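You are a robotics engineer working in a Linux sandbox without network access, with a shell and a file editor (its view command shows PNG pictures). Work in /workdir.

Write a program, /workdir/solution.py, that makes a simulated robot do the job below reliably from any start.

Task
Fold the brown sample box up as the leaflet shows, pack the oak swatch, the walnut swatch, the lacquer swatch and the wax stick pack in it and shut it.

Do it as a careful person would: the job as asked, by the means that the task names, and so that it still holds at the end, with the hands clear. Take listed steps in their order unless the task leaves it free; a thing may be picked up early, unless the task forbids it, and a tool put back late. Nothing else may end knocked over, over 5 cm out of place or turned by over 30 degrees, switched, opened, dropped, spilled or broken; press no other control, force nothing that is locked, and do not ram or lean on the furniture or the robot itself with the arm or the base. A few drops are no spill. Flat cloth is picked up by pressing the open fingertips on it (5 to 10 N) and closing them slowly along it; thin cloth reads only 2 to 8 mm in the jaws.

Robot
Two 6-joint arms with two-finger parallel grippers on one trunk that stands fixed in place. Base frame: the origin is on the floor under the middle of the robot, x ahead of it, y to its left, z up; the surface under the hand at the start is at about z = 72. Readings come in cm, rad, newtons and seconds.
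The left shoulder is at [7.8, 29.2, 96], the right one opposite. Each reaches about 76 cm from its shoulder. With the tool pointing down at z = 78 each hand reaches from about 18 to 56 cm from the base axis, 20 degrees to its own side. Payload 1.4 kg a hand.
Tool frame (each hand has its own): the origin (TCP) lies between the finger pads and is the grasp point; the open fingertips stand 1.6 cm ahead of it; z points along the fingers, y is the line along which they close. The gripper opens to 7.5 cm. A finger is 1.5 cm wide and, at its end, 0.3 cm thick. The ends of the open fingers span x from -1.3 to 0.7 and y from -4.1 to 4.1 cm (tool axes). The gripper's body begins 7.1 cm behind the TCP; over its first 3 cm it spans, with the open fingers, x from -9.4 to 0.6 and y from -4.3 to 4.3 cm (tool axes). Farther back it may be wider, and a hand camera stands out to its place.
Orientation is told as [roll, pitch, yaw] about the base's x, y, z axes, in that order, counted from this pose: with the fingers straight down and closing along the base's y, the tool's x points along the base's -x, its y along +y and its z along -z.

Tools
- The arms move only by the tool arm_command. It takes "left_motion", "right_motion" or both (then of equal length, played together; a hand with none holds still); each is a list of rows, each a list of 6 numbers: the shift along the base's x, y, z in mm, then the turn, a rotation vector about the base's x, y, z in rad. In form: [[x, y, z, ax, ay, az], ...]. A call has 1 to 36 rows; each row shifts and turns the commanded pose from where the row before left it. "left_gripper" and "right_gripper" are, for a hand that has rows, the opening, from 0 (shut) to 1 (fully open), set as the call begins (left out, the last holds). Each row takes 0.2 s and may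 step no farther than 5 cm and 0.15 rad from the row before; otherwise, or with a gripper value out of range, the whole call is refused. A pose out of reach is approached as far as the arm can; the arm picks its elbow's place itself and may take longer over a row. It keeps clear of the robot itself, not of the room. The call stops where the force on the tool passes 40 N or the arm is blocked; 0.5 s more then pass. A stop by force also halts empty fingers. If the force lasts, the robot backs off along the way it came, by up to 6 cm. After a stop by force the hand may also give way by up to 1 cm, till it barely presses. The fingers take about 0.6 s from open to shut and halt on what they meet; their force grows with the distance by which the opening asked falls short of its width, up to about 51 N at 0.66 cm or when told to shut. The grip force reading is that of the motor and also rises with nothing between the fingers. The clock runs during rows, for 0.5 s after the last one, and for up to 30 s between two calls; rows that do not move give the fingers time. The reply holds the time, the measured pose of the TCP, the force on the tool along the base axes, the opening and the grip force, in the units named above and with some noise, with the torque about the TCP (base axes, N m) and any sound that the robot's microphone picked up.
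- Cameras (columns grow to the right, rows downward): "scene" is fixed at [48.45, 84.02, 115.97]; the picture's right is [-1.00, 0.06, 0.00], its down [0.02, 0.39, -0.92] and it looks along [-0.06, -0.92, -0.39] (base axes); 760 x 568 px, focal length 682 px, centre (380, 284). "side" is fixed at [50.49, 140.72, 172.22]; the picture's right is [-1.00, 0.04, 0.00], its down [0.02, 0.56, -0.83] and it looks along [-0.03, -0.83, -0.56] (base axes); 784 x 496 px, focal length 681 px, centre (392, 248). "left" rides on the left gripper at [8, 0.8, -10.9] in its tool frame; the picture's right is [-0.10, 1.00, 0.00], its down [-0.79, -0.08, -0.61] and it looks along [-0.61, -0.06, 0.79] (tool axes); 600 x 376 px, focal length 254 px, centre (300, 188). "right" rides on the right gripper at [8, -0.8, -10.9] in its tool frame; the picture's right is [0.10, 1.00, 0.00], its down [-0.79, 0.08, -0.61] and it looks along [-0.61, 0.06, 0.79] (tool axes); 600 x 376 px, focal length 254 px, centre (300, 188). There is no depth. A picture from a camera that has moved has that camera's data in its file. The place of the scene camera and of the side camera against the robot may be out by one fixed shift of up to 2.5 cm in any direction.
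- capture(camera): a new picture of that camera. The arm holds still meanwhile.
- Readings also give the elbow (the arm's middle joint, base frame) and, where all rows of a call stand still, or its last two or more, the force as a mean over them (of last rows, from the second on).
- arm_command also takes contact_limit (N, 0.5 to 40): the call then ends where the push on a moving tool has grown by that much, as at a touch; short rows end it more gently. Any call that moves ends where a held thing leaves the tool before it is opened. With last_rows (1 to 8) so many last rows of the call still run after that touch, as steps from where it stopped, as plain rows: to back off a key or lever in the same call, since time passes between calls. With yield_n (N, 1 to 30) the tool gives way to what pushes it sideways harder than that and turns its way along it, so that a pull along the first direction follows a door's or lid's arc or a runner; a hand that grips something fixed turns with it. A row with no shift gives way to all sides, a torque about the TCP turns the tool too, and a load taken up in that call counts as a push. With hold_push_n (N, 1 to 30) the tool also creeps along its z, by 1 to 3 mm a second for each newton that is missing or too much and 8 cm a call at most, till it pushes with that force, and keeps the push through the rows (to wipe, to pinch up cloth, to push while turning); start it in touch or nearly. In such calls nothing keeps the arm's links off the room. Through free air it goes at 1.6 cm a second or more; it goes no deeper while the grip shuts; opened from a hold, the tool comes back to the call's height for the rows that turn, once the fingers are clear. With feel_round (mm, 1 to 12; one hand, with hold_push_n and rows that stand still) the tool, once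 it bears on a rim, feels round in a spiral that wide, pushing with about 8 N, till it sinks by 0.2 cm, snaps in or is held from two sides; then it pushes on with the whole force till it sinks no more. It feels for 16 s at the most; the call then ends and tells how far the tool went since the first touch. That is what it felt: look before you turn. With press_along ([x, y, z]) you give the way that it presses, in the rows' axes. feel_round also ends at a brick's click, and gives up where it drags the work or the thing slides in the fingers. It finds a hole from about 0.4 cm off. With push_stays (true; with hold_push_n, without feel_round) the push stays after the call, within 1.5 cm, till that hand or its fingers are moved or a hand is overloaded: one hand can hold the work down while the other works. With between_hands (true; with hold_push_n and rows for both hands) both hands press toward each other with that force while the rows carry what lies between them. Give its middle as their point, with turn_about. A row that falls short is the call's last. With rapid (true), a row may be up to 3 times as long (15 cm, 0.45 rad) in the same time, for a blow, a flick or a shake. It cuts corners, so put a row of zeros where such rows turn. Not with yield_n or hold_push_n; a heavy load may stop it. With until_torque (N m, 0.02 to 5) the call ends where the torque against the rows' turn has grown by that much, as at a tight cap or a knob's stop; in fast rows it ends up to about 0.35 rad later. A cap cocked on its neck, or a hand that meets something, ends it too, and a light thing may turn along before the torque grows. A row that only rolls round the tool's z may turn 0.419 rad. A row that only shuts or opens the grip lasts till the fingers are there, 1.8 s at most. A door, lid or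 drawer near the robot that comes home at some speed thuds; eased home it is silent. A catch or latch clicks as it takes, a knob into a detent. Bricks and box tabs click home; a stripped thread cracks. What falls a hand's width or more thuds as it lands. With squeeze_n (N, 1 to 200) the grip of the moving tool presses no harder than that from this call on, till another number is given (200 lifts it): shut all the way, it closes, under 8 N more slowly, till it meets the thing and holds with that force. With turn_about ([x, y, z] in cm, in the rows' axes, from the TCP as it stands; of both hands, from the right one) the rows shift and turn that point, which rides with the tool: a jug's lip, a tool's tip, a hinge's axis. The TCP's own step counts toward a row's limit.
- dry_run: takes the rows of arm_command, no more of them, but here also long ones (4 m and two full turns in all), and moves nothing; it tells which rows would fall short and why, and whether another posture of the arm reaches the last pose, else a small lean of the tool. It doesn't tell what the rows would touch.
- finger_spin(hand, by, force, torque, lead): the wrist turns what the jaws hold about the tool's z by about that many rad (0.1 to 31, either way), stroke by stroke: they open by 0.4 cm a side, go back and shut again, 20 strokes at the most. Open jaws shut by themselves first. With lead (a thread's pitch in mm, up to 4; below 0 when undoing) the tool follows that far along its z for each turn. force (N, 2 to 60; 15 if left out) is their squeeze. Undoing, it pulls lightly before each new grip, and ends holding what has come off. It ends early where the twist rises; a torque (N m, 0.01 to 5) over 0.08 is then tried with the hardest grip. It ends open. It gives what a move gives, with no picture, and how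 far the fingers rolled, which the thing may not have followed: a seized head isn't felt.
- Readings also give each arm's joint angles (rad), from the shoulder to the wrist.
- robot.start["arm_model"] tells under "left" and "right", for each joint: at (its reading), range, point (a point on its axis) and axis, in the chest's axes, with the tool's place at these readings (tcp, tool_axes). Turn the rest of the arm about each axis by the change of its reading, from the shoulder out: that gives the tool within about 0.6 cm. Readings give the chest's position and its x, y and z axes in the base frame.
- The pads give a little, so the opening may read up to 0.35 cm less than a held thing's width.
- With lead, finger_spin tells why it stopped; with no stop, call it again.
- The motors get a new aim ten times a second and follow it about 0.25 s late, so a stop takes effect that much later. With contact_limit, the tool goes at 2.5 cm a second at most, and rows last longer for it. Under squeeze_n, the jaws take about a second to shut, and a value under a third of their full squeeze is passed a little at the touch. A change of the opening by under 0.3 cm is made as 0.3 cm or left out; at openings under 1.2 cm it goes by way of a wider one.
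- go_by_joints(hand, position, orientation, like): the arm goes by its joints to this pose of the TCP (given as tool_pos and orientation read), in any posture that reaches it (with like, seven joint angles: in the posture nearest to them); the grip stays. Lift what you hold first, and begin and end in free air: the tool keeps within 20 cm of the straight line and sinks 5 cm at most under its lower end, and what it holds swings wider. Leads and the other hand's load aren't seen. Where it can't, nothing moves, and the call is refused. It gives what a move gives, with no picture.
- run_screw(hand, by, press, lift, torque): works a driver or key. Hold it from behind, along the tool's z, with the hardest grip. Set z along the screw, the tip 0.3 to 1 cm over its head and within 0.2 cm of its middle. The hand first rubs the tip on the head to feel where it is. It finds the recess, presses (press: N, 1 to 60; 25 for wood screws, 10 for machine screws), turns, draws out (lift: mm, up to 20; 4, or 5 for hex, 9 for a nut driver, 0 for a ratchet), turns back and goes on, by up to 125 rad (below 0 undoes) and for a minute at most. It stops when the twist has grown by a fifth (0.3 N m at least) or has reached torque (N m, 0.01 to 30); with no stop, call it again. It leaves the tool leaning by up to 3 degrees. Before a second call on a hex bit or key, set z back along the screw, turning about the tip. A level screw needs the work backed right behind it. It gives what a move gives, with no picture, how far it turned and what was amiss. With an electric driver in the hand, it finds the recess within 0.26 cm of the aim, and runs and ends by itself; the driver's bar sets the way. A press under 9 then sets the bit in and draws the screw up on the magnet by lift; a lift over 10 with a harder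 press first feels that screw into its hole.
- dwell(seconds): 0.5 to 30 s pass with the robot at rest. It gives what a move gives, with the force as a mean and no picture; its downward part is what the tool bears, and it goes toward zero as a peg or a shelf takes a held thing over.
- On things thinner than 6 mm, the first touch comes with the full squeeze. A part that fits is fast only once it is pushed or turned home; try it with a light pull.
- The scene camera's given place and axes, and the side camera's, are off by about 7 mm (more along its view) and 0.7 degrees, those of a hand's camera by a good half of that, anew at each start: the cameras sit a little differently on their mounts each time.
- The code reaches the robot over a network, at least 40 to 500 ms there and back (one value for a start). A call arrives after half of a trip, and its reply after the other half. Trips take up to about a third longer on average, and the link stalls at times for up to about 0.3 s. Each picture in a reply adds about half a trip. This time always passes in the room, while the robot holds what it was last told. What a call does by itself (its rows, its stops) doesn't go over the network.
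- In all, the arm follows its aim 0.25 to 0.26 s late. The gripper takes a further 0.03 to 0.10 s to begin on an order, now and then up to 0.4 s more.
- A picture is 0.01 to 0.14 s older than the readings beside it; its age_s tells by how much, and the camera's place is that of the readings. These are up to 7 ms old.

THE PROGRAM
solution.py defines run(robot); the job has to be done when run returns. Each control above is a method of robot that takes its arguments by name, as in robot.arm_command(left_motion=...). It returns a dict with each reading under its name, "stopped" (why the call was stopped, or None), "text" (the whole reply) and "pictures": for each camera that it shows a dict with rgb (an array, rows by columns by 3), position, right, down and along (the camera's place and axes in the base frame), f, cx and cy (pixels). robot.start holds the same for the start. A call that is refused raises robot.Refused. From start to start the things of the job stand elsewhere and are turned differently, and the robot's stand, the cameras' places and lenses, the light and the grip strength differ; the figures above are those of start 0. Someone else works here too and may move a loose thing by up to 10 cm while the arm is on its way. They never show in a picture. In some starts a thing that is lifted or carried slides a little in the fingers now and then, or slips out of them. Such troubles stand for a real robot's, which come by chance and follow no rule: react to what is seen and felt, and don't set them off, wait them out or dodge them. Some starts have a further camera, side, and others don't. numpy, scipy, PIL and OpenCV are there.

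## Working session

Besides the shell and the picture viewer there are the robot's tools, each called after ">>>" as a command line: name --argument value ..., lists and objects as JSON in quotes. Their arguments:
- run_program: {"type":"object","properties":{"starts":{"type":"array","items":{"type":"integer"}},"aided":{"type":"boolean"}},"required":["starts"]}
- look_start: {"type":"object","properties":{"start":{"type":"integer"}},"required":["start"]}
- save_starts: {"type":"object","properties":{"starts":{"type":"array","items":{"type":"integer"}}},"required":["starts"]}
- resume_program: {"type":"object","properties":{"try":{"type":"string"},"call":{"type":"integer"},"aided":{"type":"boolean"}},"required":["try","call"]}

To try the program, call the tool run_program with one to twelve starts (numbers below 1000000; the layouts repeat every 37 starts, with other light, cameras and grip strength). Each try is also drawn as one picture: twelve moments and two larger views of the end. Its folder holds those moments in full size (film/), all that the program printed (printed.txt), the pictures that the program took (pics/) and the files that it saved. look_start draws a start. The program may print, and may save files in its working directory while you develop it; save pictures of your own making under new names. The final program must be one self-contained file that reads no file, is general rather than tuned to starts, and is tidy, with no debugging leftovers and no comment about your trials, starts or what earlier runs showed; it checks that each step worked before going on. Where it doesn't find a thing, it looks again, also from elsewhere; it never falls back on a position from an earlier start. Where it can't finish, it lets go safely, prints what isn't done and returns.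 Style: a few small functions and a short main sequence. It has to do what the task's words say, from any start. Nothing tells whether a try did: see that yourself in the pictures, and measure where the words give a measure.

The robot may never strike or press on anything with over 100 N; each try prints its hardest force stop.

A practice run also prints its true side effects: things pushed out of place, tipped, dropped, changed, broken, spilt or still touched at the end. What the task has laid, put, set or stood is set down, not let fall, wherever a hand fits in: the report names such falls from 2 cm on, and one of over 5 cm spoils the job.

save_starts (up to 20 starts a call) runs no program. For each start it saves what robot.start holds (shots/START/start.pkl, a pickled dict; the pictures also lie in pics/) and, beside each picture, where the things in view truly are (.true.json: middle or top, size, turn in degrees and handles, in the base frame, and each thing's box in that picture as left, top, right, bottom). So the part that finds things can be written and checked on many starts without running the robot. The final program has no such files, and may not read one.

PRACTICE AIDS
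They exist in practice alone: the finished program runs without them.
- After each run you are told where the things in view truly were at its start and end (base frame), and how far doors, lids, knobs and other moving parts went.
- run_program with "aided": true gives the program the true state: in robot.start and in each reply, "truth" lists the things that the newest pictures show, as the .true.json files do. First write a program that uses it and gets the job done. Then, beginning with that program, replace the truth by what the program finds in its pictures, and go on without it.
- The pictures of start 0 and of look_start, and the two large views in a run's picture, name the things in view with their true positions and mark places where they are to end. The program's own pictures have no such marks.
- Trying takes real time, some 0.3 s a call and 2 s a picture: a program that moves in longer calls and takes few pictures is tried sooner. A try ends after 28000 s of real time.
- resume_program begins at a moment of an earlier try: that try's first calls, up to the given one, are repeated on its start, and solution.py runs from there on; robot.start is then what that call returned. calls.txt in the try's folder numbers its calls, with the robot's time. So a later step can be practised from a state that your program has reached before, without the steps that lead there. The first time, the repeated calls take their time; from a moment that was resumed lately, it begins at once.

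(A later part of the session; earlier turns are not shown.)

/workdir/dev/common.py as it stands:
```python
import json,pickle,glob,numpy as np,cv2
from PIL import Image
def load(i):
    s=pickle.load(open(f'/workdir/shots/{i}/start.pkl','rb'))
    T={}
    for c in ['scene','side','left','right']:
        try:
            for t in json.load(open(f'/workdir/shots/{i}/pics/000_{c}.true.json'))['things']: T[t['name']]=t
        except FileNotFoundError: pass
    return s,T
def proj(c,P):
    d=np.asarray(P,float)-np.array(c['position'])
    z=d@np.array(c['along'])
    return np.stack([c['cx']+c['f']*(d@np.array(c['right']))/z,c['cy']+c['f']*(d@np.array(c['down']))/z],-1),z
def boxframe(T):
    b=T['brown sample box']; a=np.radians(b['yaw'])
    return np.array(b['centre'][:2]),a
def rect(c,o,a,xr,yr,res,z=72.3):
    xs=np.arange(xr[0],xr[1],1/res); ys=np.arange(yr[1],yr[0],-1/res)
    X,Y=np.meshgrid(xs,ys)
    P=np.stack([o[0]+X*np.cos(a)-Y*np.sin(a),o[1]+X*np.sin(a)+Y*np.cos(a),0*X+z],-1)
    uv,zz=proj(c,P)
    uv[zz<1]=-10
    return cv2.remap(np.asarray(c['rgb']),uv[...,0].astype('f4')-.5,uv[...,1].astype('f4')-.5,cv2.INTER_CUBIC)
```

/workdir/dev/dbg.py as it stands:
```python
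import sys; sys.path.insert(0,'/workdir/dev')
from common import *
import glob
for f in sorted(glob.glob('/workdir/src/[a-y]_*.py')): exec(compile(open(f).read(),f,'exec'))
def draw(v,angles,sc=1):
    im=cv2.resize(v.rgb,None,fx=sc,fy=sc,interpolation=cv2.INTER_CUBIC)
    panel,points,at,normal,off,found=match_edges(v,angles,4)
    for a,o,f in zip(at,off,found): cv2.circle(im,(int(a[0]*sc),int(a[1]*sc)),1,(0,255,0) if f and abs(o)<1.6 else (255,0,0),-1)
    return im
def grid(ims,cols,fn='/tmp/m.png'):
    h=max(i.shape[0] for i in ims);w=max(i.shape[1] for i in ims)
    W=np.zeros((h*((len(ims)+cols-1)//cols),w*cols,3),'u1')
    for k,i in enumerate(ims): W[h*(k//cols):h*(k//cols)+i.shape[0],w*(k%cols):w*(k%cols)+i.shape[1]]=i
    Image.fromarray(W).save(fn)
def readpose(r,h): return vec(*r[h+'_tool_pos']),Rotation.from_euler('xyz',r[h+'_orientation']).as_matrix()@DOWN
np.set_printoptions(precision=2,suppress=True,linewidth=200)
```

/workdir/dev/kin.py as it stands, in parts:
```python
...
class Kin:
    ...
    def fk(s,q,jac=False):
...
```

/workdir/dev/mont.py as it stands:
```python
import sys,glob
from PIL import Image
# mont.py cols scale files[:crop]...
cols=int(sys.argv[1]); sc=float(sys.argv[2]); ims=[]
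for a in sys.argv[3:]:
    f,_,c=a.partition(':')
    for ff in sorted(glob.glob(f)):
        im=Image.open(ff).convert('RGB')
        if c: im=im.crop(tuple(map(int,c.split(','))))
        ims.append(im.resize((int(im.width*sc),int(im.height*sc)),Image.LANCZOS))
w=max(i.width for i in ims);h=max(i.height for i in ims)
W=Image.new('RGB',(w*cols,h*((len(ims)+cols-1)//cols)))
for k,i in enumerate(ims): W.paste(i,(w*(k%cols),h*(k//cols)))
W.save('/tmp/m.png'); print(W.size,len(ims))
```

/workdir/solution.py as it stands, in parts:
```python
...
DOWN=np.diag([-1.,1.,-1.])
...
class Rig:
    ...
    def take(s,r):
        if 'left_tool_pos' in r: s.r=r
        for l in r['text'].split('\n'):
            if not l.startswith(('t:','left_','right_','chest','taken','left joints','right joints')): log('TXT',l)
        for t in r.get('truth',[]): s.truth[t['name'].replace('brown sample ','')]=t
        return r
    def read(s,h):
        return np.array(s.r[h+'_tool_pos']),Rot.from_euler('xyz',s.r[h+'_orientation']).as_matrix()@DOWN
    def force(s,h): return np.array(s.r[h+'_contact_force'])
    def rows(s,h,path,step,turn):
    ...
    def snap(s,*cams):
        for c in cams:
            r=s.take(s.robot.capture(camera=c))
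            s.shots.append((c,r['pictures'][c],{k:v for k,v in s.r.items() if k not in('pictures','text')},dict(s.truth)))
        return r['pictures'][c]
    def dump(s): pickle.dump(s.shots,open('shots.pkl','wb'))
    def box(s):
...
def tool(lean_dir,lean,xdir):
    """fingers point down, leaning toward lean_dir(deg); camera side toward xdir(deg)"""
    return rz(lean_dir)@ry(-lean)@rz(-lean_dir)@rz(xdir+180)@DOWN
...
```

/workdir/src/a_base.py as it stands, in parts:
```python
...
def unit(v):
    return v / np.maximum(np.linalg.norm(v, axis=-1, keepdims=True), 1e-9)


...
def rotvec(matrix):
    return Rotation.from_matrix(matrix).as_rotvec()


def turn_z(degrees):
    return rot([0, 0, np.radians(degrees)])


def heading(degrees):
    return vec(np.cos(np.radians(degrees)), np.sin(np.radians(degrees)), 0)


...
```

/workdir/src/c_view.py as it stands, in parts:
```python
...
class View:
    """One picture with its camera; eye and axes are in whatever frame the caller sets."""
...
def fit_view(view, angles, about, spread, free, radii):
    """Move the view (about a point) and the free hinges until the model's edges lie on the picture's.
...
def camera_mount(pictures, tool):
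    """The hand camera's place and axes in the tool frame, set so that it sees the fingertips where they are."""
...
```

```bash
cd /workdir; cat > dev/lib1.py <<'E'
import pickle
LOG=open('log.txt','w')
def log(*a):
    print(*[str(np.round(x,2).tolist()).replace(' ','') if isinstance(x,(np.ndarray,float)) else x for x in a],file=LOG,flush=True)
V=vec
def tool(lean_dir,lean,xdir):
    """fingers point down, leaning toward lean_dir(deg); camera side toward xdir(deg)"""
    return rot(np.radians(lean)*heading(lean_dir-90))@turn_z(xdir+180)@DOWN
class Rig:
    """poses are (tip, R) in the box frame, z=0 on the table"""
    def __init__(s,robot):
        s.robot=robot; s.cmd={}; s.truth={}; s.shots=[]; s.mount={}; s.err={}; s.ang=dict.fromkeys(HINGES,0.)
        s.take(robot.start); s.rebox()
        for h in HANDS:
            s.cmd[h]=s.read(h); s.mount[h]=camera_mount([robot.start['pictures'][h]],s.read(h)); s.err[h]=(np.zeros(3),np.eye(3))
    def rebox(s):
        b=s.truth['box']; s.o=V(*b['centre'][:2],72.0); s.yaw=b['yaw']; s.B=turn_z(s.yaw)
    def take(s,r):
        if 'left_tool_pos' in r: s.r=r
        for l in r['text'].split('\n'):
            if not l.startswith(('t:','left_','right_','chest','taken','left joints','right joints','stopped in')): log('TXT',l)
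        for t in r.get('truth',[]): s.truth[t['name'].replace('brown sample ','')]=t
        return r
    def read(s,h):
        return V(*s.r[h+'_tool_pos']),Rotation.from_euler('xyz',s.r[h+'_orientation']).as_matrix()@DOWN
    def tobox(s,h,pose):
        d,E=s.err[h]; return s.B.T@(pose[0]+TIP*pose[1][:,2]+d-s.o),s.B.T@E@pose[1]
    def tobase(s,h,tip,R):
        d,E=s.err[h]; R=E.T@s.B@R; return s.B@tip+s.o-d-TIP*R[:,2],R
    def tip(s,h): return s.tobox(h,s.read(h))
    def aim(s,h): return s.tobox(h,s.cmd[h])
    def force(s,h): return s.B.T@V(*s.r[h+'_contact_force'])
    def rows(s,h,path,step,turn):
        p,R=s.cmd[h]; out=[]; last=s.aim(h)[1]
        for q,Q in path:
            last=last if Q is None else Q
            q,Q=s.tobase(h,V(*q),last)
            w=rotvec(Q@R.T); n=int(max(1,np.ceil(np.linalg.norm(q-p)/step),np.ceil(np.linalg.norm(w)/turn)))
            out+=[np.r_[(q-p)*10/n,w/n]]*n; p,R=q,Q
        return out
    def move(s,step=2.5,turn=.12,settle=0,**kw):
        rows={h:s.rows(h,kw.pop(h),step,turn) for h in HANDS if h in kw}
        n=max(map(len,rows.values()))+settle
        for h in rows: rows[h]+=[np.zeros(6)]*(n-len(rows[h]))
        for i in range(0,n,36):
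            r=s.take(s.robot.arm_command(**{h+'_motion':[x.tolist() for x in v[i:i+36]] for h,v in rows.items()},**kw))
            for h,v in rows.items():
                p,R=s.cmd[h]; P=[(p,R)]
                for x in v[i:i+36]:
                    for k in range(10): p=p+x[:3]/100; R=rot(x[3:]/10)@R; P.append((p,R))
                s.cmd[h]=(p,R)
                if r['stopped']: s.cmd[h]=min(P,key=lambda c:np.linalg.norm(c[0]-s.read(h)[0]))
            if r['stopped']:
                if 'as much as was asked' not in r['stopped']: log('STOP',r['stopped'])
                break
        return r
    def servo(s,h,target,tol=.08,n=4):
        for _ in range(n):
            e=V(*target)-s.tip(h)[0]
            if np.abs(e).max()<tol: break
            s.move(**{h:[(s.aim(h)[0]+e,None)]})
    def snap(s,*cams):
        for c in cams:
            r=s.take(s.robot.capture(camera=c))
            s.shots.append((c,r['pictures'][c],{k:v for k,v in s.r.items() if k not in('pictures','text')},dict(s.truth),dict(s.ang)))
        return r['pictures'][c]
    def look(s,h,free={},radii=(24,16,10,6,4,3),spread=(.6,.6,.6,3,3,3)):
        v=View(s.snap(h)); eye,axes=s.mount[h]; tip,R=s.tip(h); v.eye=tip-TIP*R[:,2]+R@eye; v.axes=R@axes
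        q=fit_view(v,s.ang,tip,spread,free,radii)
        R=v.axes@axes.T; tip=v.eye-R@eye+TIP*R[:,2]; p,Q=s.read(h)
        s.err[h]=(s.B@tip+s.o-p-TIP*Q[:,2],s.B@R@Q.T)
        log('look',h,np.sum(list(q.values()),0),s.err[h][0],np.degrees(rotvec(s.err[h][1])),{k:round(float(s.ang[k])) for k in free})
    def dump(s): pickle.dump(s.shots,open('shots.pkl','wb'))
    def state(s,tag=''):
        b=s.truth['box']
        log(tag,'box',s.B.T@(b['centre']-s.o),b['yaw']-s.yaw,b.get('tilt'),*[''.join(w[0] for w in k.split()[1:])+'=%.0f'%t['now'] for k,t in s.truth.items() if abs(t.get('now',0))>.5])
    def where(s,h,tag=''):
        log(tag,h[0],'tip',s.tip(h)[0],'lag',s.aim(h)[0]-s.tip(h)[0],'F',s.force(h).round(0),*[''.join(w[0] for w in k.split()[1:])+'=%.0f'%t['now'] for k,t in s.truth.items() if abs(t.get('now',0))>.5])
E
cat > dev/mk <<'E'
#!/bin/bash
cd /workdir; cat src/a_*.py src/b_*.py src/c_*.py dev/lib1.py "$@" > solution.py; python3 -m py_compile solution.py
E
chmod +x dev/mk
cat > dev/e3.py <<'E'
def run(robot):
    g=Rig(robot)
    # reading error over postures (box yaw -132: right shoulder lies toward box heading -24)
    for p,ld,l,x in [((5,0,10),0,0,-24),((5,0,10),0,0,50),((5,0,10),0,0,-100),((5,0,10),156,25,-24),((5,0,10),66,25,-24),((5,0,10),-114,25,-24),((14,0,10),0,0,-24),((5,14,10),0,0,-24),((5,-12,10),0,0,-24),((-6,0,10),156,20,-24),((5,0,4),0,0,-24)]:
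        g.move(right=[(p,tool(ld,l,x))],right_gripper=1); log(p,ld,l,x); g.look('right')
    RL=tool(87,35,-93); RR=tool(180,20,-90)
    def outer(x,z,R): return (V(x,2,z)-3.8*R[:,1]*np.sign(R[0,1]),R)
    g.move(left=[((-2,-3,12),RL),((-2,-3,4),RL)],right=[outer(15,8,RR),outer(14.2,2,RR)],left_gripper=0)
    g.look('left'); g.look('right')
    g.move(left=[((-2,-3,.3),RL)]); g.where('left')
    for z in (-.7,-1.7):
        g.move(left=[((-2,-3,z),RL)],settle=3); g.where('left')
    g.dump()
E
dev/mk dev/e3.py
```

```text
(no output)
```

>>> run_program --starts '[34]' --aided true

```text
start 34: the program ran to its end; ended at 43 s after 28 calls; force stops 0; side effects: samples is still touched; picture: runs/007_start34/film.png
truly, at the start (base frame, cm): brown sample box middle [45.2, -12.7, 72.1], turned -132.0 degrees; oak swatch middle [58.6, 12.5, 72.9], turned 31.0 degrees; brown sample box inside top [45.3, -12.8, 72.3], turned -132.0 degrees; walnut swatch middle [72.6, 20.4, 72.9], turned 53.0 degrees; lacquer swatch middle [65.1, -4.2, 72.9], turned 175.0 degrees; wax stick pack middle [71.1, 5.6, 72.9], turned -149.0 degrees; brown sample box right front ear middle [30.2, -13.9, 72.1], turned to -0.0 degrees (shut 90.0, open 0.0); brown sample box right side middle [37.8, -20.8, 72.1], turned to 0.0 degrees (shut 90.0, open 0.0); brown sample box front wall middle [37.8, -5.9, 72.1], turned to -0.0 degrees (shut 90.0, open 0.0); brown sample box wall top middle [35.8, -4.1, 72.1], turned to -0.0 degrees (shut 90.0, open 0.0); brown sample box inner wall middle [33.9, -2.4, 72.1], turned to 0.0 degrees (shut 90.0, open 0.0); brown sample box right back ear middle [45.2, -27.5, 72.1], turned to 0.0 degrees (shut 90.0, open 0.0); brown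 sample box back wall middle [52.6, -19.5, 72.1], turned to -0.0 degrees (shut 90.0, open 0.0); brown sample box left front ear middle [45.1, 2.3, 72.1], turned to -0.0 degrees (shut 90.0, open 0.0); brown sample box left side middle [52.6, -4.6, 72.1], turned to 0.0 degrees (shut 90.0, open 0.0); brown sample box left back ear middle [60.0, -11.3, 72.1], turned to 0.0 degrees (shut 90.0, open 0.0)
truly, at the end (base frame, cm): brown sample box middle [45.8, -13.3, 72.1], turned -132.0 degrees; oak swatch middle [58.6, 12.5, 72.9], turned 31.0 degrees; brown sample box inside top [45.9, -13.5, 72.3], turned -132.0 degrees; walnut swatch middle [72.6, 20.4, 72.9], turned 53.0 degrees; lacquer swatch middle [65.1, -4.2, 72.9], turned 175.0 degrees; wax stick pack middle [71.1, 5.6, 72.9], turned -149.0 degrees; brown sample box right side middle [38.4, -21.5, 72.2], turned to 0.0 degrees (shut 90.0, open 0.0); brown sample box front wall middle [38.4, -6.6, 72.2], turned to 0.0 degrees (shut 90.0, open 0.0); brown sample box right back ear middle [45.7, -28.2, 72.2], turned to 0.0 degrees (shut 90.0, open 0.0); brown sample box wall top middle [36.4, -4.8, 72.2], turned to -0.0 degrees (shut 90.0, open 0.0); brown sample box left side middle [53.2, -5.2, 72.2], turned to 0.0 degrees (shut 90.0, open 0.0); brown sample box left front ear middle [45.7, 1.7, 72.2], turned to 0.0 degrees (shut 90.0, open 0.0); brown sample box inner wall middle [34.5, -3.0, 72.2], turned to -0.0 degrees (shut 90.0, open 0.0); brown sample box right front ear middle [30.8, -14.5, 72.2], turned to 0.0 degrees (shut 90.0, open 0.0); brown sample box back wall middle [53.2, -20.1, 72.1], turned to 0.0 degrees (shut 90.0, open 0.0); brown sample box left back ear middle [60.6, -12.0, 72.2], turned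 to 0.0 degrees (shut 90.0, open 0.0)
truly, parts that move: brown sample box right front ear turns from 90 (shut) to 0 (open) degrees: -0 at the start, -0 to -0 on the way, 0 at the end; brown sample box right side turns from 90 (shut) to 0 (open) degrees: 0 at the start, 0 to 0 on the way, 0 at the end; brown sample box front wall turns from 90 (shut) to 0 (open) degrees: -0 at the start, -0 to -0 on the way, 0 at the end; brown sample box wall top turns from 90 (shut) to 0 (open) degrees: -0 at the start, -0 to -0 on the way, -0 at the end; brown sample box inner wall turns from 90 (shut) to 0 (open) degrees: 0 at the start, 0 to 0 on the way, -0 at the end; brown sample box right back ear turns from 90 (shut) to 0 (open) degrees: 0 at the start, 0 to 0 on the way, 0 at the end; brown sample box back wall turns from 90 (shut) to 0 (open) degrees: -0 at the start, -0 to -0 on the way, 0 at the end; brown sample box left front ear turns from 90 (shut) to 0 (open) degrees: -0 at the start, -0 to -0 on the way, 0 at the end
```

```bash
cd /workdir; R=$(dev/last); cat $R/log.txt | sed -z 's/\nlook/ look/g'; tail -1 $R/calls.txt
```

```text
(5, 0, 10) 0 0 -24 look right [267,280] [-0.22,0.34,-0.13] [1.4,-0.72,-3.86] {}
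(5, 0, 10) 0 0 50 look right [208,219] [-0.62,-0.26,-0.18] [1.3,-0.53,-4.34] {}
(5, 0, 10) 0 0 -100 look right [190,196] [0.21,0.1,-0.01] [1.11,-1.2,-3.73] {}
(5, 0, 10) 156 25 -24 look right [242,272] [-0.23,0.24,0.16] [2.5,0.02,-3.26] {}
(5, 0, 10) 66 25 -24 look right [268,279] [-0.17,0.18,-0.43] [2.43,-2.33,-3.71] {}
(5, 0, 10) -114 25 -24 look right [212,247] [0.0,0.16,0.03] [0.07,-0.06,-3.73] {}
(14, 0, 10) 0 0 -24 look right [239,252] [-0.09,0.09,-0.03] [1.45,-0.82,-4.06] {}
(5, 14, 10) 0 0 -24 look right [200,216] [-0.03,0.23,-0.07] [1.19,-1.01,-3.93] {}
(5, -12, 10) 0 0 -24 look right [256,265] [-0.27,0.19,-0.08] [1.25,-0.47,-4.05] {}
(-6, 0, 10) 156 20 -24 look right [177,177] [-0.47,0.22,0.03] [2.73,-0.49,-3.32] {}
(5, 0, 4) 0 0 -24 look right [187,212] [-0.2,0.24,-0.08] [1.35,-0.94,-3.97] {} look left [252,298] [0.14,0.79,-0.41] [0.93,0.66,-0.84] {} look right [155,166] [0.28,-0.12,0.41] [1.61,-0.4,-3.71] {}
 l tip [-2.0,-2.78,0.74] lag [-0.0,-0.22,-0.44] F [-0.0,-0.0,1.0]
 l tip [-2.03,-2.37,0.66] lag [0.03,-0.63,-1.36] F [-1.0,-1.0,3.0]
 l tip [-1.95,-1.67,0.61] lag [-0.05,-1.33,-2.31] F [-1.0,-3.0,5.0]
28 43.2 s arm_command
```

```bash
cd /workdir
python3 - <<'E'
s=open('dev/lib1.py').read()
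s=s.replace("            if r['stopped']:\n                if 'as much","            s.hist.append((dict(s.cmd),{k:v for k,v in r.items() if k not in('pictures','text','truth')}))\n            if r['stopped']:\n                if 'as much")
s=s.replace("s.shots=[];","s.shots=[]; s.hist=[];").replace("def dump(s): pickle.dump(s.shots,open('shots.pkl','wb'))","def dump(s): pickle.dump(s.shots,open('shots.pkl','wb')); pickle.dump(s.hist,open('hist.pkl','wb'))")
open('dev/lib1.py','w').write(s)
E
cat > dev/e4.py <<'E'
def run(robot):
    g=Rig(robot); rng=np.random.default_rng(0)
    for h,p,R in (('right',V(18,3,0),tool(0,0,-24)),('right',V(18,12,0),tool(150,25,-24)),('left',V(-17,-12,0),tool(105,20,-75))):
        g.move(**{h:[(p+V(0,0,15),R),(p+V(0,0,2),R)],h+'_gripper':0})
        for k in range(4): g.move(**{h:[(p+V(0,0,3)+rng.normal(size=3)*.6,R)]},settle=3)
        g.move(**{h:[(p+V(0,0,1),R),(p,R)]},settle=3)
        for d in (.5,1,1.5,2,2.5): g.move(**{h:[(p-V(0,0,d),R)]},settle=3)
        for k in range(8): g.move(**{h:[(p-V(0,0,2.5)+rng.normal(size=3)*[.9,.9,.4],rot(rng.normal(size=3)*.04)@R)]},settle=3)
        g.move(**{h:[(p+V(0,0,15),R)]})
    g.dump()
E
dev/mk dev/e4.py
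```

```text
(no output)
```

>>> run_program --starts '[34]' --aided true

```text
start 34: the program ran to its end; ended at 102 s after 60 calls; force stops 0; side effects: none; picture: runs/008_start34/film.png
truly, at the start (base frame, cm): brown sample box middle [45.2, -12.7, 72.1], turned -132.0 degrees; oak swatch middle [58.6, 12.5, 72.9], turned 31.0 degrees; brown sample box inside top [45.3, -12.8, 72.3], turned -132.0 degrees; walnut swatch middle [72.6, 20.4, 72.9], turned 53.0 degrees; lacquer swatch middle [65.1, -4.2, 72.9], turned 175.0 degrees; wax stick pack middle [71.1, 5.6, 72.9], turned -149.0 degrees; brown sample box right front ear middle [30.2, -13.9, 72.1], turned to -0.0 degrees (shut 90.0, open 0.0); brown sample box right side middle [37.8, -20.8, 72.1], turned to 0.0 degrees (shut 90.0, open 0.0); brown sample box front wall middle [37.8, -5.9, 72.1], turned to -0.0 degrees (shut 90.0, open 0.0); brown sample box wall top middle [35.8, -4.1, 72.1], turned to -0.0 degrees (shut 90.0, open 0.0); brown sample box inner wall middle [33.9, -2.4, 72.1], turned to 0.0 degrees (shut 90.0, open 0.0); brown sample box right back ear middle [45.2, -27.5, 72.1], turned to 0.0 degrees (shut 90.0, open 0.0); brown sample box back wall middle [52.6, -19.5, 72.1], turned to -0.0 degrees (shut 90.0, open 0.0); brown sample box left front ear middle [45.1, 2.3, 72.1], turned to -0.0 degrees (shut 90.0, open 0.0); brown sample box left side middle [52.6, -4.6, 72.1], turned to 0.0 degrees (shut 90.0, open 0.0); brown sample box left back ear middle [60.0, -11.3, 72.1], turned to 0.0 degrees (shut 90.0, open 0.0)
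truly, at the end (base frame, cm): brown sample box middle [45.2, -12.7, 72.1], turned -132.0 degrees; oak swatch middle [58.6, 12.5, 72.9], turned 31.0 degrees; brown sample box inside top [45.3, -12.8, 72.3], turned -132.0 degrees; walnut swatch middle [72.6, 20.4, 72.9], turned 53.0 degrees; lacquer swatch middle [65.1, -4.2, 72.9], turned 175.0 degrees; wax stick pack middle [71.1, 5.6, 72.9], turned -149.0 degrees; brown sample box left front ear middle [45.1, 2.3, 72.1], turned to -0.0 degrees (shut 90.0, open 0.0); brown sample box right back ear middle [45.2, -27.5, 72.1], turned to 0.0 degrees (shut 90.0, open 0.0); brown sample box right lid wing middle [53.1, -33.5, 72.1], turned to 0.0 degrees (shut 90.0, open 0.0); brown sample box left side middle [52.6, -4.6, 72.1], turned to 0.0 degrees (shut 90.0, open 0.0); brown sample box right side middle [37.8, -20.8, 72.1], turned to 0.0 degrees (shut 90.0, open 0.0); brown sample box wall top middle [35.8, -4.1, 72.1], turned to -0.0 degrees (shut 90.0, open 0.0); brown sample box inner wall middle [33.9, -2.4, 72.1], turned to 0.0 degrees (shut 90.0, open 0.0); brown sample box front wall middle [37.8, -5.9, 72.1], turned to -0.0 degrees (shut 90.0, open 0.0); brown sample box back wall middle [52.6, -19.5, 72.1], turned to -0.0 degrees (shut 90.0, open 0.0); brown sample box lid middle [59.6, -25.9, 72.1], turned to 0.0 degrees (shut 90.0, open 0.0)
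truly, parts that move: brown sample box right front ear turns from 90 (shut) to 0 (open) degrees: -0 at the start, -0 to -0 on the way, -0 at the end; brown sample box right side turns from 90 (shut) to 0 (open) degrees: 0 at the start, 0 to 0 on the way, 0 at the end; brown sample box front wall turns from 90 (shut) to 0 (open) degrees: -0 at the start, -0 to -0 on the way, -0 at the end; brown sample box wall top turns from 90 (shut) to 0 (open) degrees: -0 at the start, -0 to -0 on the way, -0 at the end; brown sample box inner wall turns from 90 (shut) to 0 (open) degrees: 0 at the start, 0 to 0 on the way, 0 at the end; brown sample box right back ear turns from 90 (shut) to 0 (open) degrees: 0 at the start, 0 to 0 on the way, 0 at the end; brown sample box back wall turns from 90 (shut) to 0 (open) degrees: -0 at the start, -0 to -0 on the way, -0 at the end; brown sample box left front ear turns from 90 (shut) to 0 (open) degrees: -0 at the start, -0 to -0 on the way, -0 at the end
```

```bash
cd /workdir; cat > /tmp/a.py <<'E'
exec(open('dev/dbg.py').read())
from kin import Kin
import subprocess
R=subprocess.check_output('dev/last').decode().strip()
H=pickle.load(open(R+'/hist.pkl','rb')); s,T=load(34); K={h:Kin(s,h) for h in HANDS}
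D=[];TT=[]
for k,(cmd,r) in enumerate(H):
    h='right' if k<40 else 'left'
    if h+'_mean force' not in r: continue
    p,Q=readpose(r,h); q0=np.array(r[h+'_joint angles'])[[0,1,3,4,5,6]]
    J=K[h].fk(q0,True)[2]; J[:3]/=100
    dq=np.linalg.solve(J,np.r_[(cmd[h][0]-p)/100,rotvec(cmd[h][1]@Q.T)])
    F=np.array(r[h+'_mean force']); M=np.array(r[h+'_wrist_torque'])
    tau=-J.T@np.r_[F,M]
    D.append(dq);TT.append(tau)
    if 20<=k<40 or k>52: print(k,(dq*1000).round().astype(int),tau.round(1),F.round(1),M)
D=np.array(D);TT=np.array(TT)
for j in range(6): print(j,np.polyfit(D[:,j],TT[:,j],1),np.corrcoef(D[:,j],TT[:,j])[0,1].round(2))
E
python3 /tmp/a.py
```

```text
21 [  3 -11   4   5   4   6] [ 0.1 -0.   0.3  0.2 -0.   0.1] [ 1.1 -0.5 -0.7] [0.01 0.01 0.04]
22 [-2  1 -2 -6  1  1] [-0.2 -0.  -0.3 -0.2  0.1 -0. ] [-0.8  0.8  0.4] [-0.02 -0.02 -0.01]
23 [ -2 -10  -1   1  -3  -3] [-0.  -0.2  0.   0.1 -0.   0. ] [ 0.4 -0.  -0.8] [-0.04 -0.01  0.01]
24 [ 4  3 -3 -3  6  7] [ 0.1 -0.1 -0.4 -0.3  0.  -0. ] [-1.2 -0.1  0.3] [0.04 0.   0.  ]
25 [ 1  6  1 -4 -1  1] [-0.1  0.3  0.2  0.1  0.   0. ] [-0.1  0.1  1. ] [-0.01 -0.02  0.01]
26 [  0  15   3 -15  -1   1] [-0.   1.  -0.1 -0.3  0.  -0. ] [-2.2  0.2  4.5] [-0.03  0.02  0.03]
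27 [  0  32   4 -32  -1   0] [ 0.1  2.3  0.3 -0.2  0.  -0. ] [-3.1 -0.   8.9] [0.01 0.04 0.02]
28 [  2  48   5 -49   2   0] [ 0.3  3.5  0.4 -0.5  0.  -0.1] [-5.3 -0.  14.3] [0.03 0.1  0.  ]
29 [  3  64   5 -65   5   0] [ 0.3  5.   0.4 -0.7  0.  -0.1] [-7.9 -0.1 20.3] [0.03 0.05 0.02]
30 [  1  80   8 -85   3  -1] [ 0.4  6.2  0.1 -1.1  0.  -0.1] [-10.8   0.   25.7] [-0.03  0.09  0.09]
31 [ -3  47   6 -13  12 -13] [-0.1  2.6  0.4 -0.3  0.2 -0.1] [-3.2  0.9  9.9] [-0.02  0.04 -0.05]
32 [  -2   80    3 -128   36  -16] [ 0.   5.9 -0.1 -1.7  0.3 -0.2] [-10.4   1.2  24.7] [0.02 0.1  0.05]
33 [  13   78   11 -128   -7  -26] [ 0.7  6.8  0.8 -1.  -0.2 -0.1] [-9.8 -1.  27. ] [0.11 0.16 0.  ]
34 [   2   86    4 -129   26  -27] [ 0.4  6.2  0.2 -1.5  0.2 -0.3] [-10.2   0.2  25.4] [-0.02  0.15 -0.02]
35 [  9  87  18 -88  15 -14] [ 1.1  6.9  1.2 -0.8  0.  -0.2] [-9.1 -2.  26.6] [ 0.01  0.12 -0.01]
36 [ 13  62  10 -43  -3  -4] [ 0.9  4.9  0.9 -0.5 -0.2 -0. ] [-6.3 -1.7 18.6] [0.01 0.03 0.02]
37 [  20   95    5 -145  -31    0] [ 1.5  7.7 -0.2 -2.  -0.6 -0.1] [-14.6  -2.7  32.4] [0.05 0.13 0.03]
38 [  0  53  13 -31   9 -18] [ 0.3  4.6  0.7 -0.2  0.1 -0.1] [-6.2 -0.1 18.1] [ 0.02  0.11 -0.02]
53 [   4   66   34 -105    4    9] [ 0.4  5.4  1.9 -0.5 -0.1  0. ] [-2.7  2.4 14.4] [0.08 0.17 0.  ]
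54 [  0  66  12 -92  11 -13] [-0.2  4.5  0.7 -1.1  0.1 -0. ] [-5.6  2.5 13.4] [0.06 0.08 0.  ]
55 [  1  67  10 -78  -4   5] [ 0.1  4.1  1.1 -0.8 -0.2  0.1] [-3.2  2.1 11.4] [ 0.08  0.1  -0.03]
56 [ -8  42  13 -63  -6 -12] [-0.3  3.6  1.6 -0.1  0.1 -0.1] [-1.5 -0.1  9. ] [0.04 0.1  0.05]
57 [ 13  54   5 -81 -39  14] [ 1.   3.2  0.1 -1.1 -0.5  0.2] [-4.   4.6 10.2] [0.07 0.06 0.  ]
58 [  2  69  25 -99 -18  -5] [ 0.5  6.1  2.  -0.5 -0.1  0. ] [-3.6  3.2 16.3] [0.1  0.08 0.01]
0 [67.24  0.05] 0.94
1 [76.93 -0.06] 0.98
2 [66.36 -0.01] 0.93
3 [10.04 -0.07] 0.88
4 [12.83 -0.04] 0.94
5 [7.52 0.  ] 0.83
```

```bash
cd /workdir
cat > src/d_kin.py <<'E'
# ---- Arm kinematics ----

JOINTS = [0, 1, 3, 4, 5, 6]
STIFFNESS = vec(80, 80, 80, 10, 10, 10)


class Kinematics:
    def __init__(self, start, hand):
        model, chest = start["arm_model"][hand], vec(*start["chest position"])
        self.zero = np.array(model["at"])[JOINTS]
        self.limits = np.array(model["range"])[JOINTS]
        self.points = np.array(model["point"])[JOINTS] + chest
        self.axes = unit(np.array(model["axis"])[JOINTS])
        self.tool = np.array(model["tool_axes"]).T
        self.tip = vec(*model["tcp"]) + chest + TIP * self.tool[:, 2]

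    def forward(self, joints):
        """The fingertip's place, the tool's axes, the Jacobian there, and points on the joints."""
        turn, shift, points, axes = np.eye(3), np.zeros(3), [], []
        for point, axis, change in zip(self.points, self.axes, joints - self.zero):
            points.append(turn @ point + shift)
            axes.append(turn @ axis)
            own = rot(axis * change)
            turn, shift = turn @ own, shift + turn @ (point - own @ point)
        tip, points, axes = turn @ self.tip + shift, np.array(points), np.array(axes)
        return tip, turn @ self.tool, np.r_[np.cross(axes, tip - points).T, axes.T], points

    def inverse(self, tip, axes, joints):
        """Joint angles for a pose, and by how much (cm) they miss it."""
        for _ in range(30):
            at, turned, jacobian, _ = self.forward(joints)
            miss = np.r_[tip - at, 20 * rotvec(axes @ turned.T)]
            if np.linalg.norm(miss) < 0.02:
                break
            jacobian[3:] *= 20
            step = np.linalg.solve(jacobian.T @ jacobian + 2 * np.eye(6), jacobian.T @ miss)
            joints = np.clip(joints + step / max(1, np.abs(step).max() / 0.4), *self.limits.T)
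        return joints, float(np.linalg.norm(miss))

    def pushing(self, tip, axes, joints, force, lever=(0, 0, 0)):
        """The pose to command so that the soft joints push with this force (N) from the given pose."""
        joints, _ = self.inverse(tip, axes, joints)
        at, turned, jacobian, _ = self.forward(joints)
        torque = (jacobian[:3].T @ force + jacobian[3:].T @ np.cross(lever, force)) / 100
        pushed, bent, _, _ = self.forward(joints + torque / STIFFNESS)
        return tip + pushed - at, bent @ turned.T @ axes


E
python3 - <<'E'
s=open('dev/lib1.py').read()
s=s.replace("        s.take(robot.start); s.rebox()\n","        s.take(robot.start); s.rebox(); s.kin={h:Kinematics(robot.start,h) for h in HANDS}\n")
s=s.replace("    def force(s,h)","""    def pushed(s,h,tip,R,F):
        p,Q=s.tobase(h,V(*tip),R); p,Q=s.kin[h].pushing(p+TIP*Q[:,2],Q,np.array(s.r[h+'_joint angles'])[JOINTS],s.B@V(*F))
        return s.tobox(h,(p-TIP*Q[:,2],Q))
    def force(s,h)""")
open('dev/lib1.py','w').write(s)
E
sed -i 's#src/c_\*.py#src/c_*.py src/d_*.py#' dev/mk
cat > dev/e5.py <<'E'
def run(robot):
    g=Rig(robot)
    RL=tool(87,35,-93); RR=tool(180,20,-90)
    off=3.8*RR[:,1]*np.sign(RR[0,1])
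    def outer(x,z): return V(x,2,z)-off
    g.move(left=[((-2,-3,12),RL),((-2,-3,3),RL)],right=[(outer(15,8),RR),(outer(14.0,1.5),RR)],left_gripper=0)
    g.look('left'); g.look('right')
    g.move(left=[((-2,-3,1),RL),g.pushed('left',(-2,-3,.6),RL,(0,0,-4)),g.pushed('left',(-2,-3,.6),RL,(0,0,-14))],step=.5,settle=2); g.where('left'); g.state()
    g.move(right=[(outer(13.75,.8),RR),g.pushed('right',outer(13.75,.05),RR,(0,0,-2))],step=.4,settle=2); log(g.tip('right')[0]+off); g.where('right')
    g.move(right=[g.pushed('right',outer(13.35,.15),RR,(-4,0,0))],step=.3,settle=2); log(g.tip('right')[0]+off); g.where('right'); g.snap('right')
    def arc(a,r,e=0):
        a=np.radians(a); return outer(8.65+r*np.cos(a)+e*np.sin(a),.15+r*np.sin(a)-e*np.cos(a))
    for a in (5,10,20,30,45,60):
        g.move(right=[g.pushed('right',arc(a,4.7),RR,(-4+a/30,0,1.5))],step=.3,settle=1); log(g.tip('right')[0]+off); g.where('right',a)
    g.snap('right','scene'); g.state()
    for a in (60,75,90,105,120):
        g.move(right=[(arc(a-10,3.4,.15),RR),(arc(a,3.4,.15),RR)],step=.5,settle=2); g.where('right',a)
        g.move(right=[(arc(a-20,3.4,.15),RR),(arc(a-40,3.4,.3),RR),(arc(30,3.4,.4),RR)],step=1,settle=2); g.state('  back')
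    g.take(robot.dwell(seconds=10)); g.state('10s')
    g.take(robot.dwell(seconds=30)); g.state('40s')
    g.snap('right','scene')
    g.dump()
E
dev/mk dev/e5.py
```

```text
(no output)
```

>>> run_program --starts '[34]' --aided true

```text
start 34: the program ran to its end; ended at 99 s after 29 calls; force stops 0; side effects: samples is still touched; picture: runs/009_start34/film.png
truly, at the start (base frame, cm): brown sample box middle [45.2, -12.7, 72.1], turned -132.0 degrees; oak swatch middle [58.6, 12.5, 72.9], turned 31.0 degrees; brown sample box inside top [45.3, -12.8, 72.3], turned -132.0 degrees; walnut swatch middle [72.6, 20.4, 72.9], turned 53.0 degrees; lacquer swatch middle [65.1, -4.2, 72.9], turned 175.0 degrees; wax stick pack middle [71.1, 5.6, 72.9], turned -149.0 degrees; brown sample box right front ear middle [30.2, -13.9, 72.1], turned to -0.0 degrees (shut 90.0, open 0.0); brown sample box right side middle [37.8, -20.8, 72.1], turned to 0.0 degrees (shut 90.0, open 0.0); brown sample box front wall middle [37.8, -5.9, 72.1], turned to -0.0 degrees (shut 90.0, open 0.0); brown sample box wall top middle [35.8, -4.1, 72.1], turned to -0.0 degrees (shut 90.0, open 0.0); brown sample box inner wall middle [33.9, -2.4, 72.1], turned to 0.0 degrees (shut 90.0, open 0.0); brown sample box right back ear middle [45.2, -27.5, 72.1], turned to 0.0 degrees (shut 90.0, open 0.0); brown sample box back wall middle [52.6, -19.5, 72.1], turned to -0.0 degrees (shut 90.0, open 0.0); brown sample box left front ear middle [45.1, 2.3, 72.1], turned to -0.0 degrees (shut 90.0, open 0.0); brown sample box left side middle [52.6, -4.6, 72.1], turned to 0.0 degrees (shut 90.0, open 0.0); brown sample box left back ear middle [60.0, -11.3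, 72.1], turned to 0.0 degrees (shut 90.0, open 0.0)
truly, at the end (base frame, cm): brown sample box middle [45.2, -12.7, 72.1], turned -132.0 degrees; oak swatch middle [58.6, 12.5, 72.9], turned 31.0 degrees; brown sample box inside top [45.3, -12.8, 72.3], turned -132.0 degrees; walnut swatch middle [72.6, 20.4, 72.9], turned 53.0 degrees; lacquer swatch middle [65.1, -4.2, 72.9], turned 175.0 degrees; wax stick pack middle [71.1, 5.6, 72.9], turned -149.0 degrees; brown sample box right side middle [37.8, -20.8, 72.2], turned to 1.0 degrees (shut 90.0, open 0.0); brown sample box front wall middle [37.8, -6.0, 72.1], turned to 0.0 degrees (shut 90.0, open 0.0); brown sample box wall top middle [35.8, -4.1, 72.2], turned to -0.0 degrees (shut 90.0, open 0.0); brown sample box right back ear middle [45.2, -27.5, 72.2], turned to -0.0 degrees (shut 90.0, open 0.0); brown sample box left side middle [52.6, -4.6, 72.1], turned to 0.0 degrees (shut 90.0, open 0.0); brown sample box left front ear middle [45.1, 2.3, 72.1], turned to 0.0 degrees (shut 90.0, open 0.0); brown sample box inner wall middle [33.9, -2.4, 72.2], turned to -0.0 degrees (shut 90.0, open 0.0); brown sample box back wall middle [52.6, -19.5, 72.1], turned to 0.0 degrees (shut 90.0, open 0.0); brown sample box right front ear middle [30.2, -13.9, 72.2], turned to -0.0 degrees (shut 90.0, open 0.0); brown sample box left back ear middle [60.0, -11.3, 72.2], turned to 0.0 degrees (shut 90.0, open 0.0)
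truly, parts that move: brown sample box right front ear turns from 90 (shut) to 0 (open) degrees: -0 at the start, -0 to -0 on the way, -0 at the end; brown sample box right side turns from 90 (shut) to 0 (open) degrees: 0 at the start, 0 to 2.3 on the way, 1 at the end; brown sample box front wall turns from 90 (shut) to 0 (open) degrees: -0 at the start, -0 to -0 on the way, 0 at the end; brown sample box wall top turns from 90 (shut) to 0 (open) degrees: -0 at the start, -0 to -0 on the way, -0 at the end; brown sample box inner wall turns from 90 (shut) to 0 (open) degrees: 0 at the start, 0 to 0 on the way, -0 at the end; brown sample box right back ear turns from 90 (shut) to 0 (open) degrees: 0 at the start, 0 to 0 on the way, -0 at the end; brown sample box back wall turns from 90 (shut) to 0 (open) degrees: -0 at the start, -0 to -0 on the way, 0 at the end; brown sample box left front ear turns from 90 (shut) to 0 (open) degrees: -0 at the start, -0 to -0 on the way, 0 at the end
```

```bash
cd /workdir; R=$(dev/last); cat $R/log.txt; python3 dev/mont.py 3 .8 "$R/pics/0[1-9]?_right.png" "$R/pics/0[1-9]?_scene.png:100,50,700,426"
```

```text
look left [244,294] [0.1,0.77,-0.38] [1.01,0.63,-0.69] {}
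look right [156,167] [0.34,-0.19,0.41] [1.79,-0.37,-3.54] {}
 l tip [-2.19,-3.6,0.2] lag [-0.47,-8.18,-6.93] F [-0.0,0.0,15.0]
 box [0.0,0.0,0.1] 0.0 0
[14.07,1.97,0.01]
 r tip [10.5,1.97,1.31] lag [0.19,-0.14,-0.39] F [1.0,1.0,4.0]
[13.23,2.1,0.2]
 r tip [9.66,2.1,1.5] lag [-2.42,0.82,1.1] F [4.0,0.0,-1.0] rs=1
[13.21,2.13,0.36]
5 r tip [9.64,2.13,1.66] lag [-2.67,0.86,1.68] F [4.0,0.0,-2.0] rs=2
[11.35,2.96,1.81]
10 r tip [7.78,2.96,3.11] lag [-0.76,-0.02,0.58] F [1.0,-1.0,0.0] rs=1
[10.88,3.02,2.68]
20 r tip [7.31,3.02,3.98] lag [-0.29,-0.17,0.41] F [-0.0,1.0,-2.0] rs=1
[10.8,2.83,3.27]
30 r tip [7.23,2.83,4.57] lag [-0.35,-0.07,0.47] F [1.0,-1.0,-1.0] rs=1
[10.19,2.61,4.22]
45 r tip [6.62,2.61,5.52] lag [-0.18,0.03,0.36] F [0.0,-0.0,-1.0] rs=1
[9.54,2.41,4.85]
60 r tip [5.97,2.41,6.15] lag [-0.21,0.12,0.35] F [-0.0,0.0,-0.0] rs=1
 box [0.0,0.0,0.1] 0.0 0 rs=1
60 r tip [7.0,1.98,4.29] lag [-0.09,0.02,0.03] F [-0.0,-1.0,0.0] rs=1
  back box [0.0,0.0,0.1] 0.0 0 rs=1
75 r tip [6.29,1.93,4.43] lag [-0.19,0.07,0.27] F [1.0,-0.0,-0.0] rs=1
  back box [0.0,0.0,0.1] 0.0 0 rs=1
90 r tip [5.25,1.97,4.8] lag [-0.02,0.03,0.05] F [1.0,-1.0,-1.0] rs=1
  back box [0.0,0.0,0.1] 0.0 0 rs=1
105 r tip [4.33,1.95,4.79] lag [0.01,0.05,-0.02] F [1.0,-0.0,-0.0] rs=1
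  back box [0.0,0.0,0.1] 0.0 0 rs=1
120 r tip [3.52,2.04,4.55] lag [-0.02,-0.04,-0.08] F [1.0,-1.0,0.0] rs=1
  back box [0.0,0.0,0.1] 0.0 0 rs=1
10s box [0.0,0.0,0.1] 0.0 0 rs=1
40s box [0.0,0.0,0.1] 0.0 0 rs=1
(1440, 600) 5
```

```bash
cd /workdir; python3 - <<'E'
s=open('dev/lib1.py').read()
s=s.replace("def pushed(s,h,tip,R,F):","def pushed(s,h,tip,R,F,lever=(0,0,0)):").replace("s.B@V(*F))","s.B@V(*F),s.B@V(*lever))")
open('dev/lib1.py','w').write(s)
E
cat > dev/e6.py <<'E'
def run(robot):
    g=Rig(robot)
    RL=tool(87,35,-93)
    g.move(left=[((-2,-3,12),RL),((-2,-3,3),RL)],left_gripper=0)
    g.look('left')
    g.move(left=[((-2,-3,1),RL),g.pushed('left',(-2,-3,.6),RL,(0,0,-4)),g.pushed('left',(-2,-3,.6),RL,(0,0,-18))],step=.5,settle=2)
    for lean,push in ((20,8),(40,8),(5,8),(20,12)):
        log('---',lean,push)
        RR=tool(180,lean,-90); off=3.8*RR[:,1]*np.sign(RR[0,1])
        outer=lambda x,z: V(x,2,z)-off
        P=lambda p,F: g.pushed('right',p,RR,F,off)
        g.move(right=[(outer(15,8),RR),(outer(14.0,1.5),RR)]); g.look('right')
        g.move(right=[(outer(13.6,.8),RR),P(outer(13.6,.05),(0,0,-1.5))],step=.4,settle=1)
        g.move(right=[P(outer(13.35,.05),(-push,0,0))],step=.5,settle=1)
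        def show(tag):
            t,R=g.tip('right'); log(tag,t+3.8*R[:,1]*np.sign(R[0,1]),g.force('right').round(0),g.truth['box right side']['now'])
        show('edge')
        def arc(a,r,e=0):
            a=np.radians(a); return outer(8.65+r*np.cos(a)+e*np.sin(a),.1+r*np.sin(a)-e*np.cos(a))
        for a in (0,4,8,14,20,30,45):
            g.move(right=[P(arc(a,4.7),(-push+a/10,0,1.5))],step=.3,settle=1); show(a)
            if a>5 and g.truth['box right side']['now']<3: break
        g.state()
        if g.truth['box right side']['now']>20: break
        g.move(right=[(outer(14,6),RR)])
    g.snap('right','scene'); g.state()
    for a in (60,75,90,105,120):
        g.move(right=[(arc(a-10,3.4,.15),RR),(arc(a,3.4,.15),RR)],step=.5,settle=2); show(a)
        g.move(right=[(arc(a-20,3.4,.15),RR),(arc(a-40,3.4,.3),RR),(arc(30,3.4,.4),RR)],step=1,settle=2); show('  back')
    g.take(robot.dwell(seconds=10)); g.state('10s')
    g.take(robot.dwell(seconds=30)); g.state('40s')
    g.snap('right','scene')
    g.dump()
E
dev/mk dev/e6.py
```

```text
(no output)
```

>>> run_program --starts '[34]' --aided true

```text
start 34: the program ran to its end; ended at 132 s after 51 calls; force stops 0; side effects: none; picture: runs/010_start34/film.png
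truly, at the start (base frame, cm): brown sample box middle [45.2, -12.7, 72.1], turned -132.0 degrees; oak swatch middle [58.6, 12.5, 72.9], turned 31.0 degrees; brown sample box inside top [45.3, -12.8, 72.3], turned -132.0 degrees; walnut swatch middle [72.6, 20.4, 72.9], turned 53.0 degrees; lacquer swatch middle [65.1, -4.2, 72.9], turned 175.0 degrees; wax stick pack middle [71.1, 5.6, 72.9], turned -149.0 degrees; brown sample box right front ear middle [30.2, -13.9, 72.1], turned to -0.0 degrees (shut 90.0, open 0.0); brown sample box right side middle [37.8, -20.8, 72.1], turned to 0.0 degrees (shut 90.0, open 0.0); brown sample box front wall middle [37.8, -5.9, 72.1], turned to -0.0 degrees (shut 90.0, open 0.0); brown sample box wall top middle [35.8, -4.1, 72.1], turned to -0.0 degrees (shut 90.0, open 0.0); brown sample box inner wall middle [33.9, -2.4, 72.1], turned to 0.0 degrees (shut 90.0, open 0.0); brown sample box right back ear middle [45.2, -27.5, 72.1], turned to 0.0 degrees (shut 90.0, open 0.0); brown sample box back wall middle [52.6, -19.5, 72.1], turned to -0.0 degrees (shut 90.0, open 0.0); brown sample box left front ear middle [45.1, 2.3, 72.1], turned to -0.0 degrees (shut 90.0, open 0.0); brown sample box left side middle [52.6, -4.6, 72.1], turned to 0.0 degrees (shut 90.0, open 0.0); brown sample box left back ear middle [60.0, -11.3, 72.1], turned to 0.0 degrees (shut 90.0, open 0.0)
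truly, at the end (base frame, cm): brown sample box middle [48.4, -9.7, 72.2], turned -136.0 degrees; oak swatch middle [58.6, 12.5, 72.9], turned 31.0 degrees; brown sample box inside top [48.5, -9.9, 72.3], turned -136.0 degrees; walnut swatch middle [72.6, 20.4, 72.9], turned 53.0 degrees; lacquer swatch middle [65.8, -3.6, 72.9], turned 177.0 degrees; wax stick pack middle [71.1, 5.6, 72.9], turned -149.0 degrees; brown sample box right side middle [40.5, -17.5, 72.2], turned to -0.0 degrees (shut 90.0, open 0.0); brown sample box right back ear middle [47.5, -24.6, 72.2], turned to 0.0 degrees (shut 90.0, open 0.0); brown sample box right front ear middle [33.4, -10.1, 72.2], turned to 0.0 degrees (shut 90.0, open 0.0); brown sample box front wall middle [41.4, -2.6, 72.2], turned to -0.0 degrees (shut 90.0, open 0.0); brown sample box back wall middle [55.4, -16.9, 72.2], turned to -0.0 degrees (shut 90.0, open 0.0); brown sample box wall top middle [39.5, -0.7, 72.2], turned to 0.0 degrees (shut 90.0, open 0.0); brown sample box inner wall middle [37.7, 1.2, 72.2], turned to 0.0 degrees (shut 90.0, open 0.0); brown sample box left side middle [56.3, -2.0, 72.2], turned to -0.0 degrees (shut 90.0, open 0.0); brown sample box left front ear middle [49.1, 5.3, 72.2], turned to 0.0 degrees (shut 90.0, open 0.0); brown sample box right lid wing middle [55.1, -30.9, 72.2], turned to 0.0 degrees (shut 90.0, open 0.0)
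truly, parts that move: brown sample box right front ear turns from 90 (shut) to 0 (open) degrees: -0 at the start, -0 to -0 on the way, 0 at the end; brown sample box right side turns from 90 (shut) to 0 (open) degrees: 0 at the start, 0 to 0 on the way, -0 at the end; brown sample box front wall turns from 90 (shut) to 0 (open) degrees: -0 at the start, -0 to -0 on the way, -0 at the end; brown sample box wall top turns from 90 (shut) to 0 (open) degrees: -0 at the start, -0 to -0 on the way, 0 at the end; brown sample box inner wall turns from 90 (shut) to 0 (open) degrees: 0 at the start, 0 to 0 on the way, 0 at the end; brown sample box right back ear turns from 90 (shut) to 0 (open) degrees: 0 at the start, 0 to 0 on the way, 0 at the end; brown sample box back wall turns from 90 (shut) to 0 (open) degrees: -0 at the start, -0 to -0 on the way, -0 at the end; brown sample box left front ear turns from 90 (shut) to 0 (open) degrees: -0 at the start, -0 to -0 on the way, 0 at the end
```

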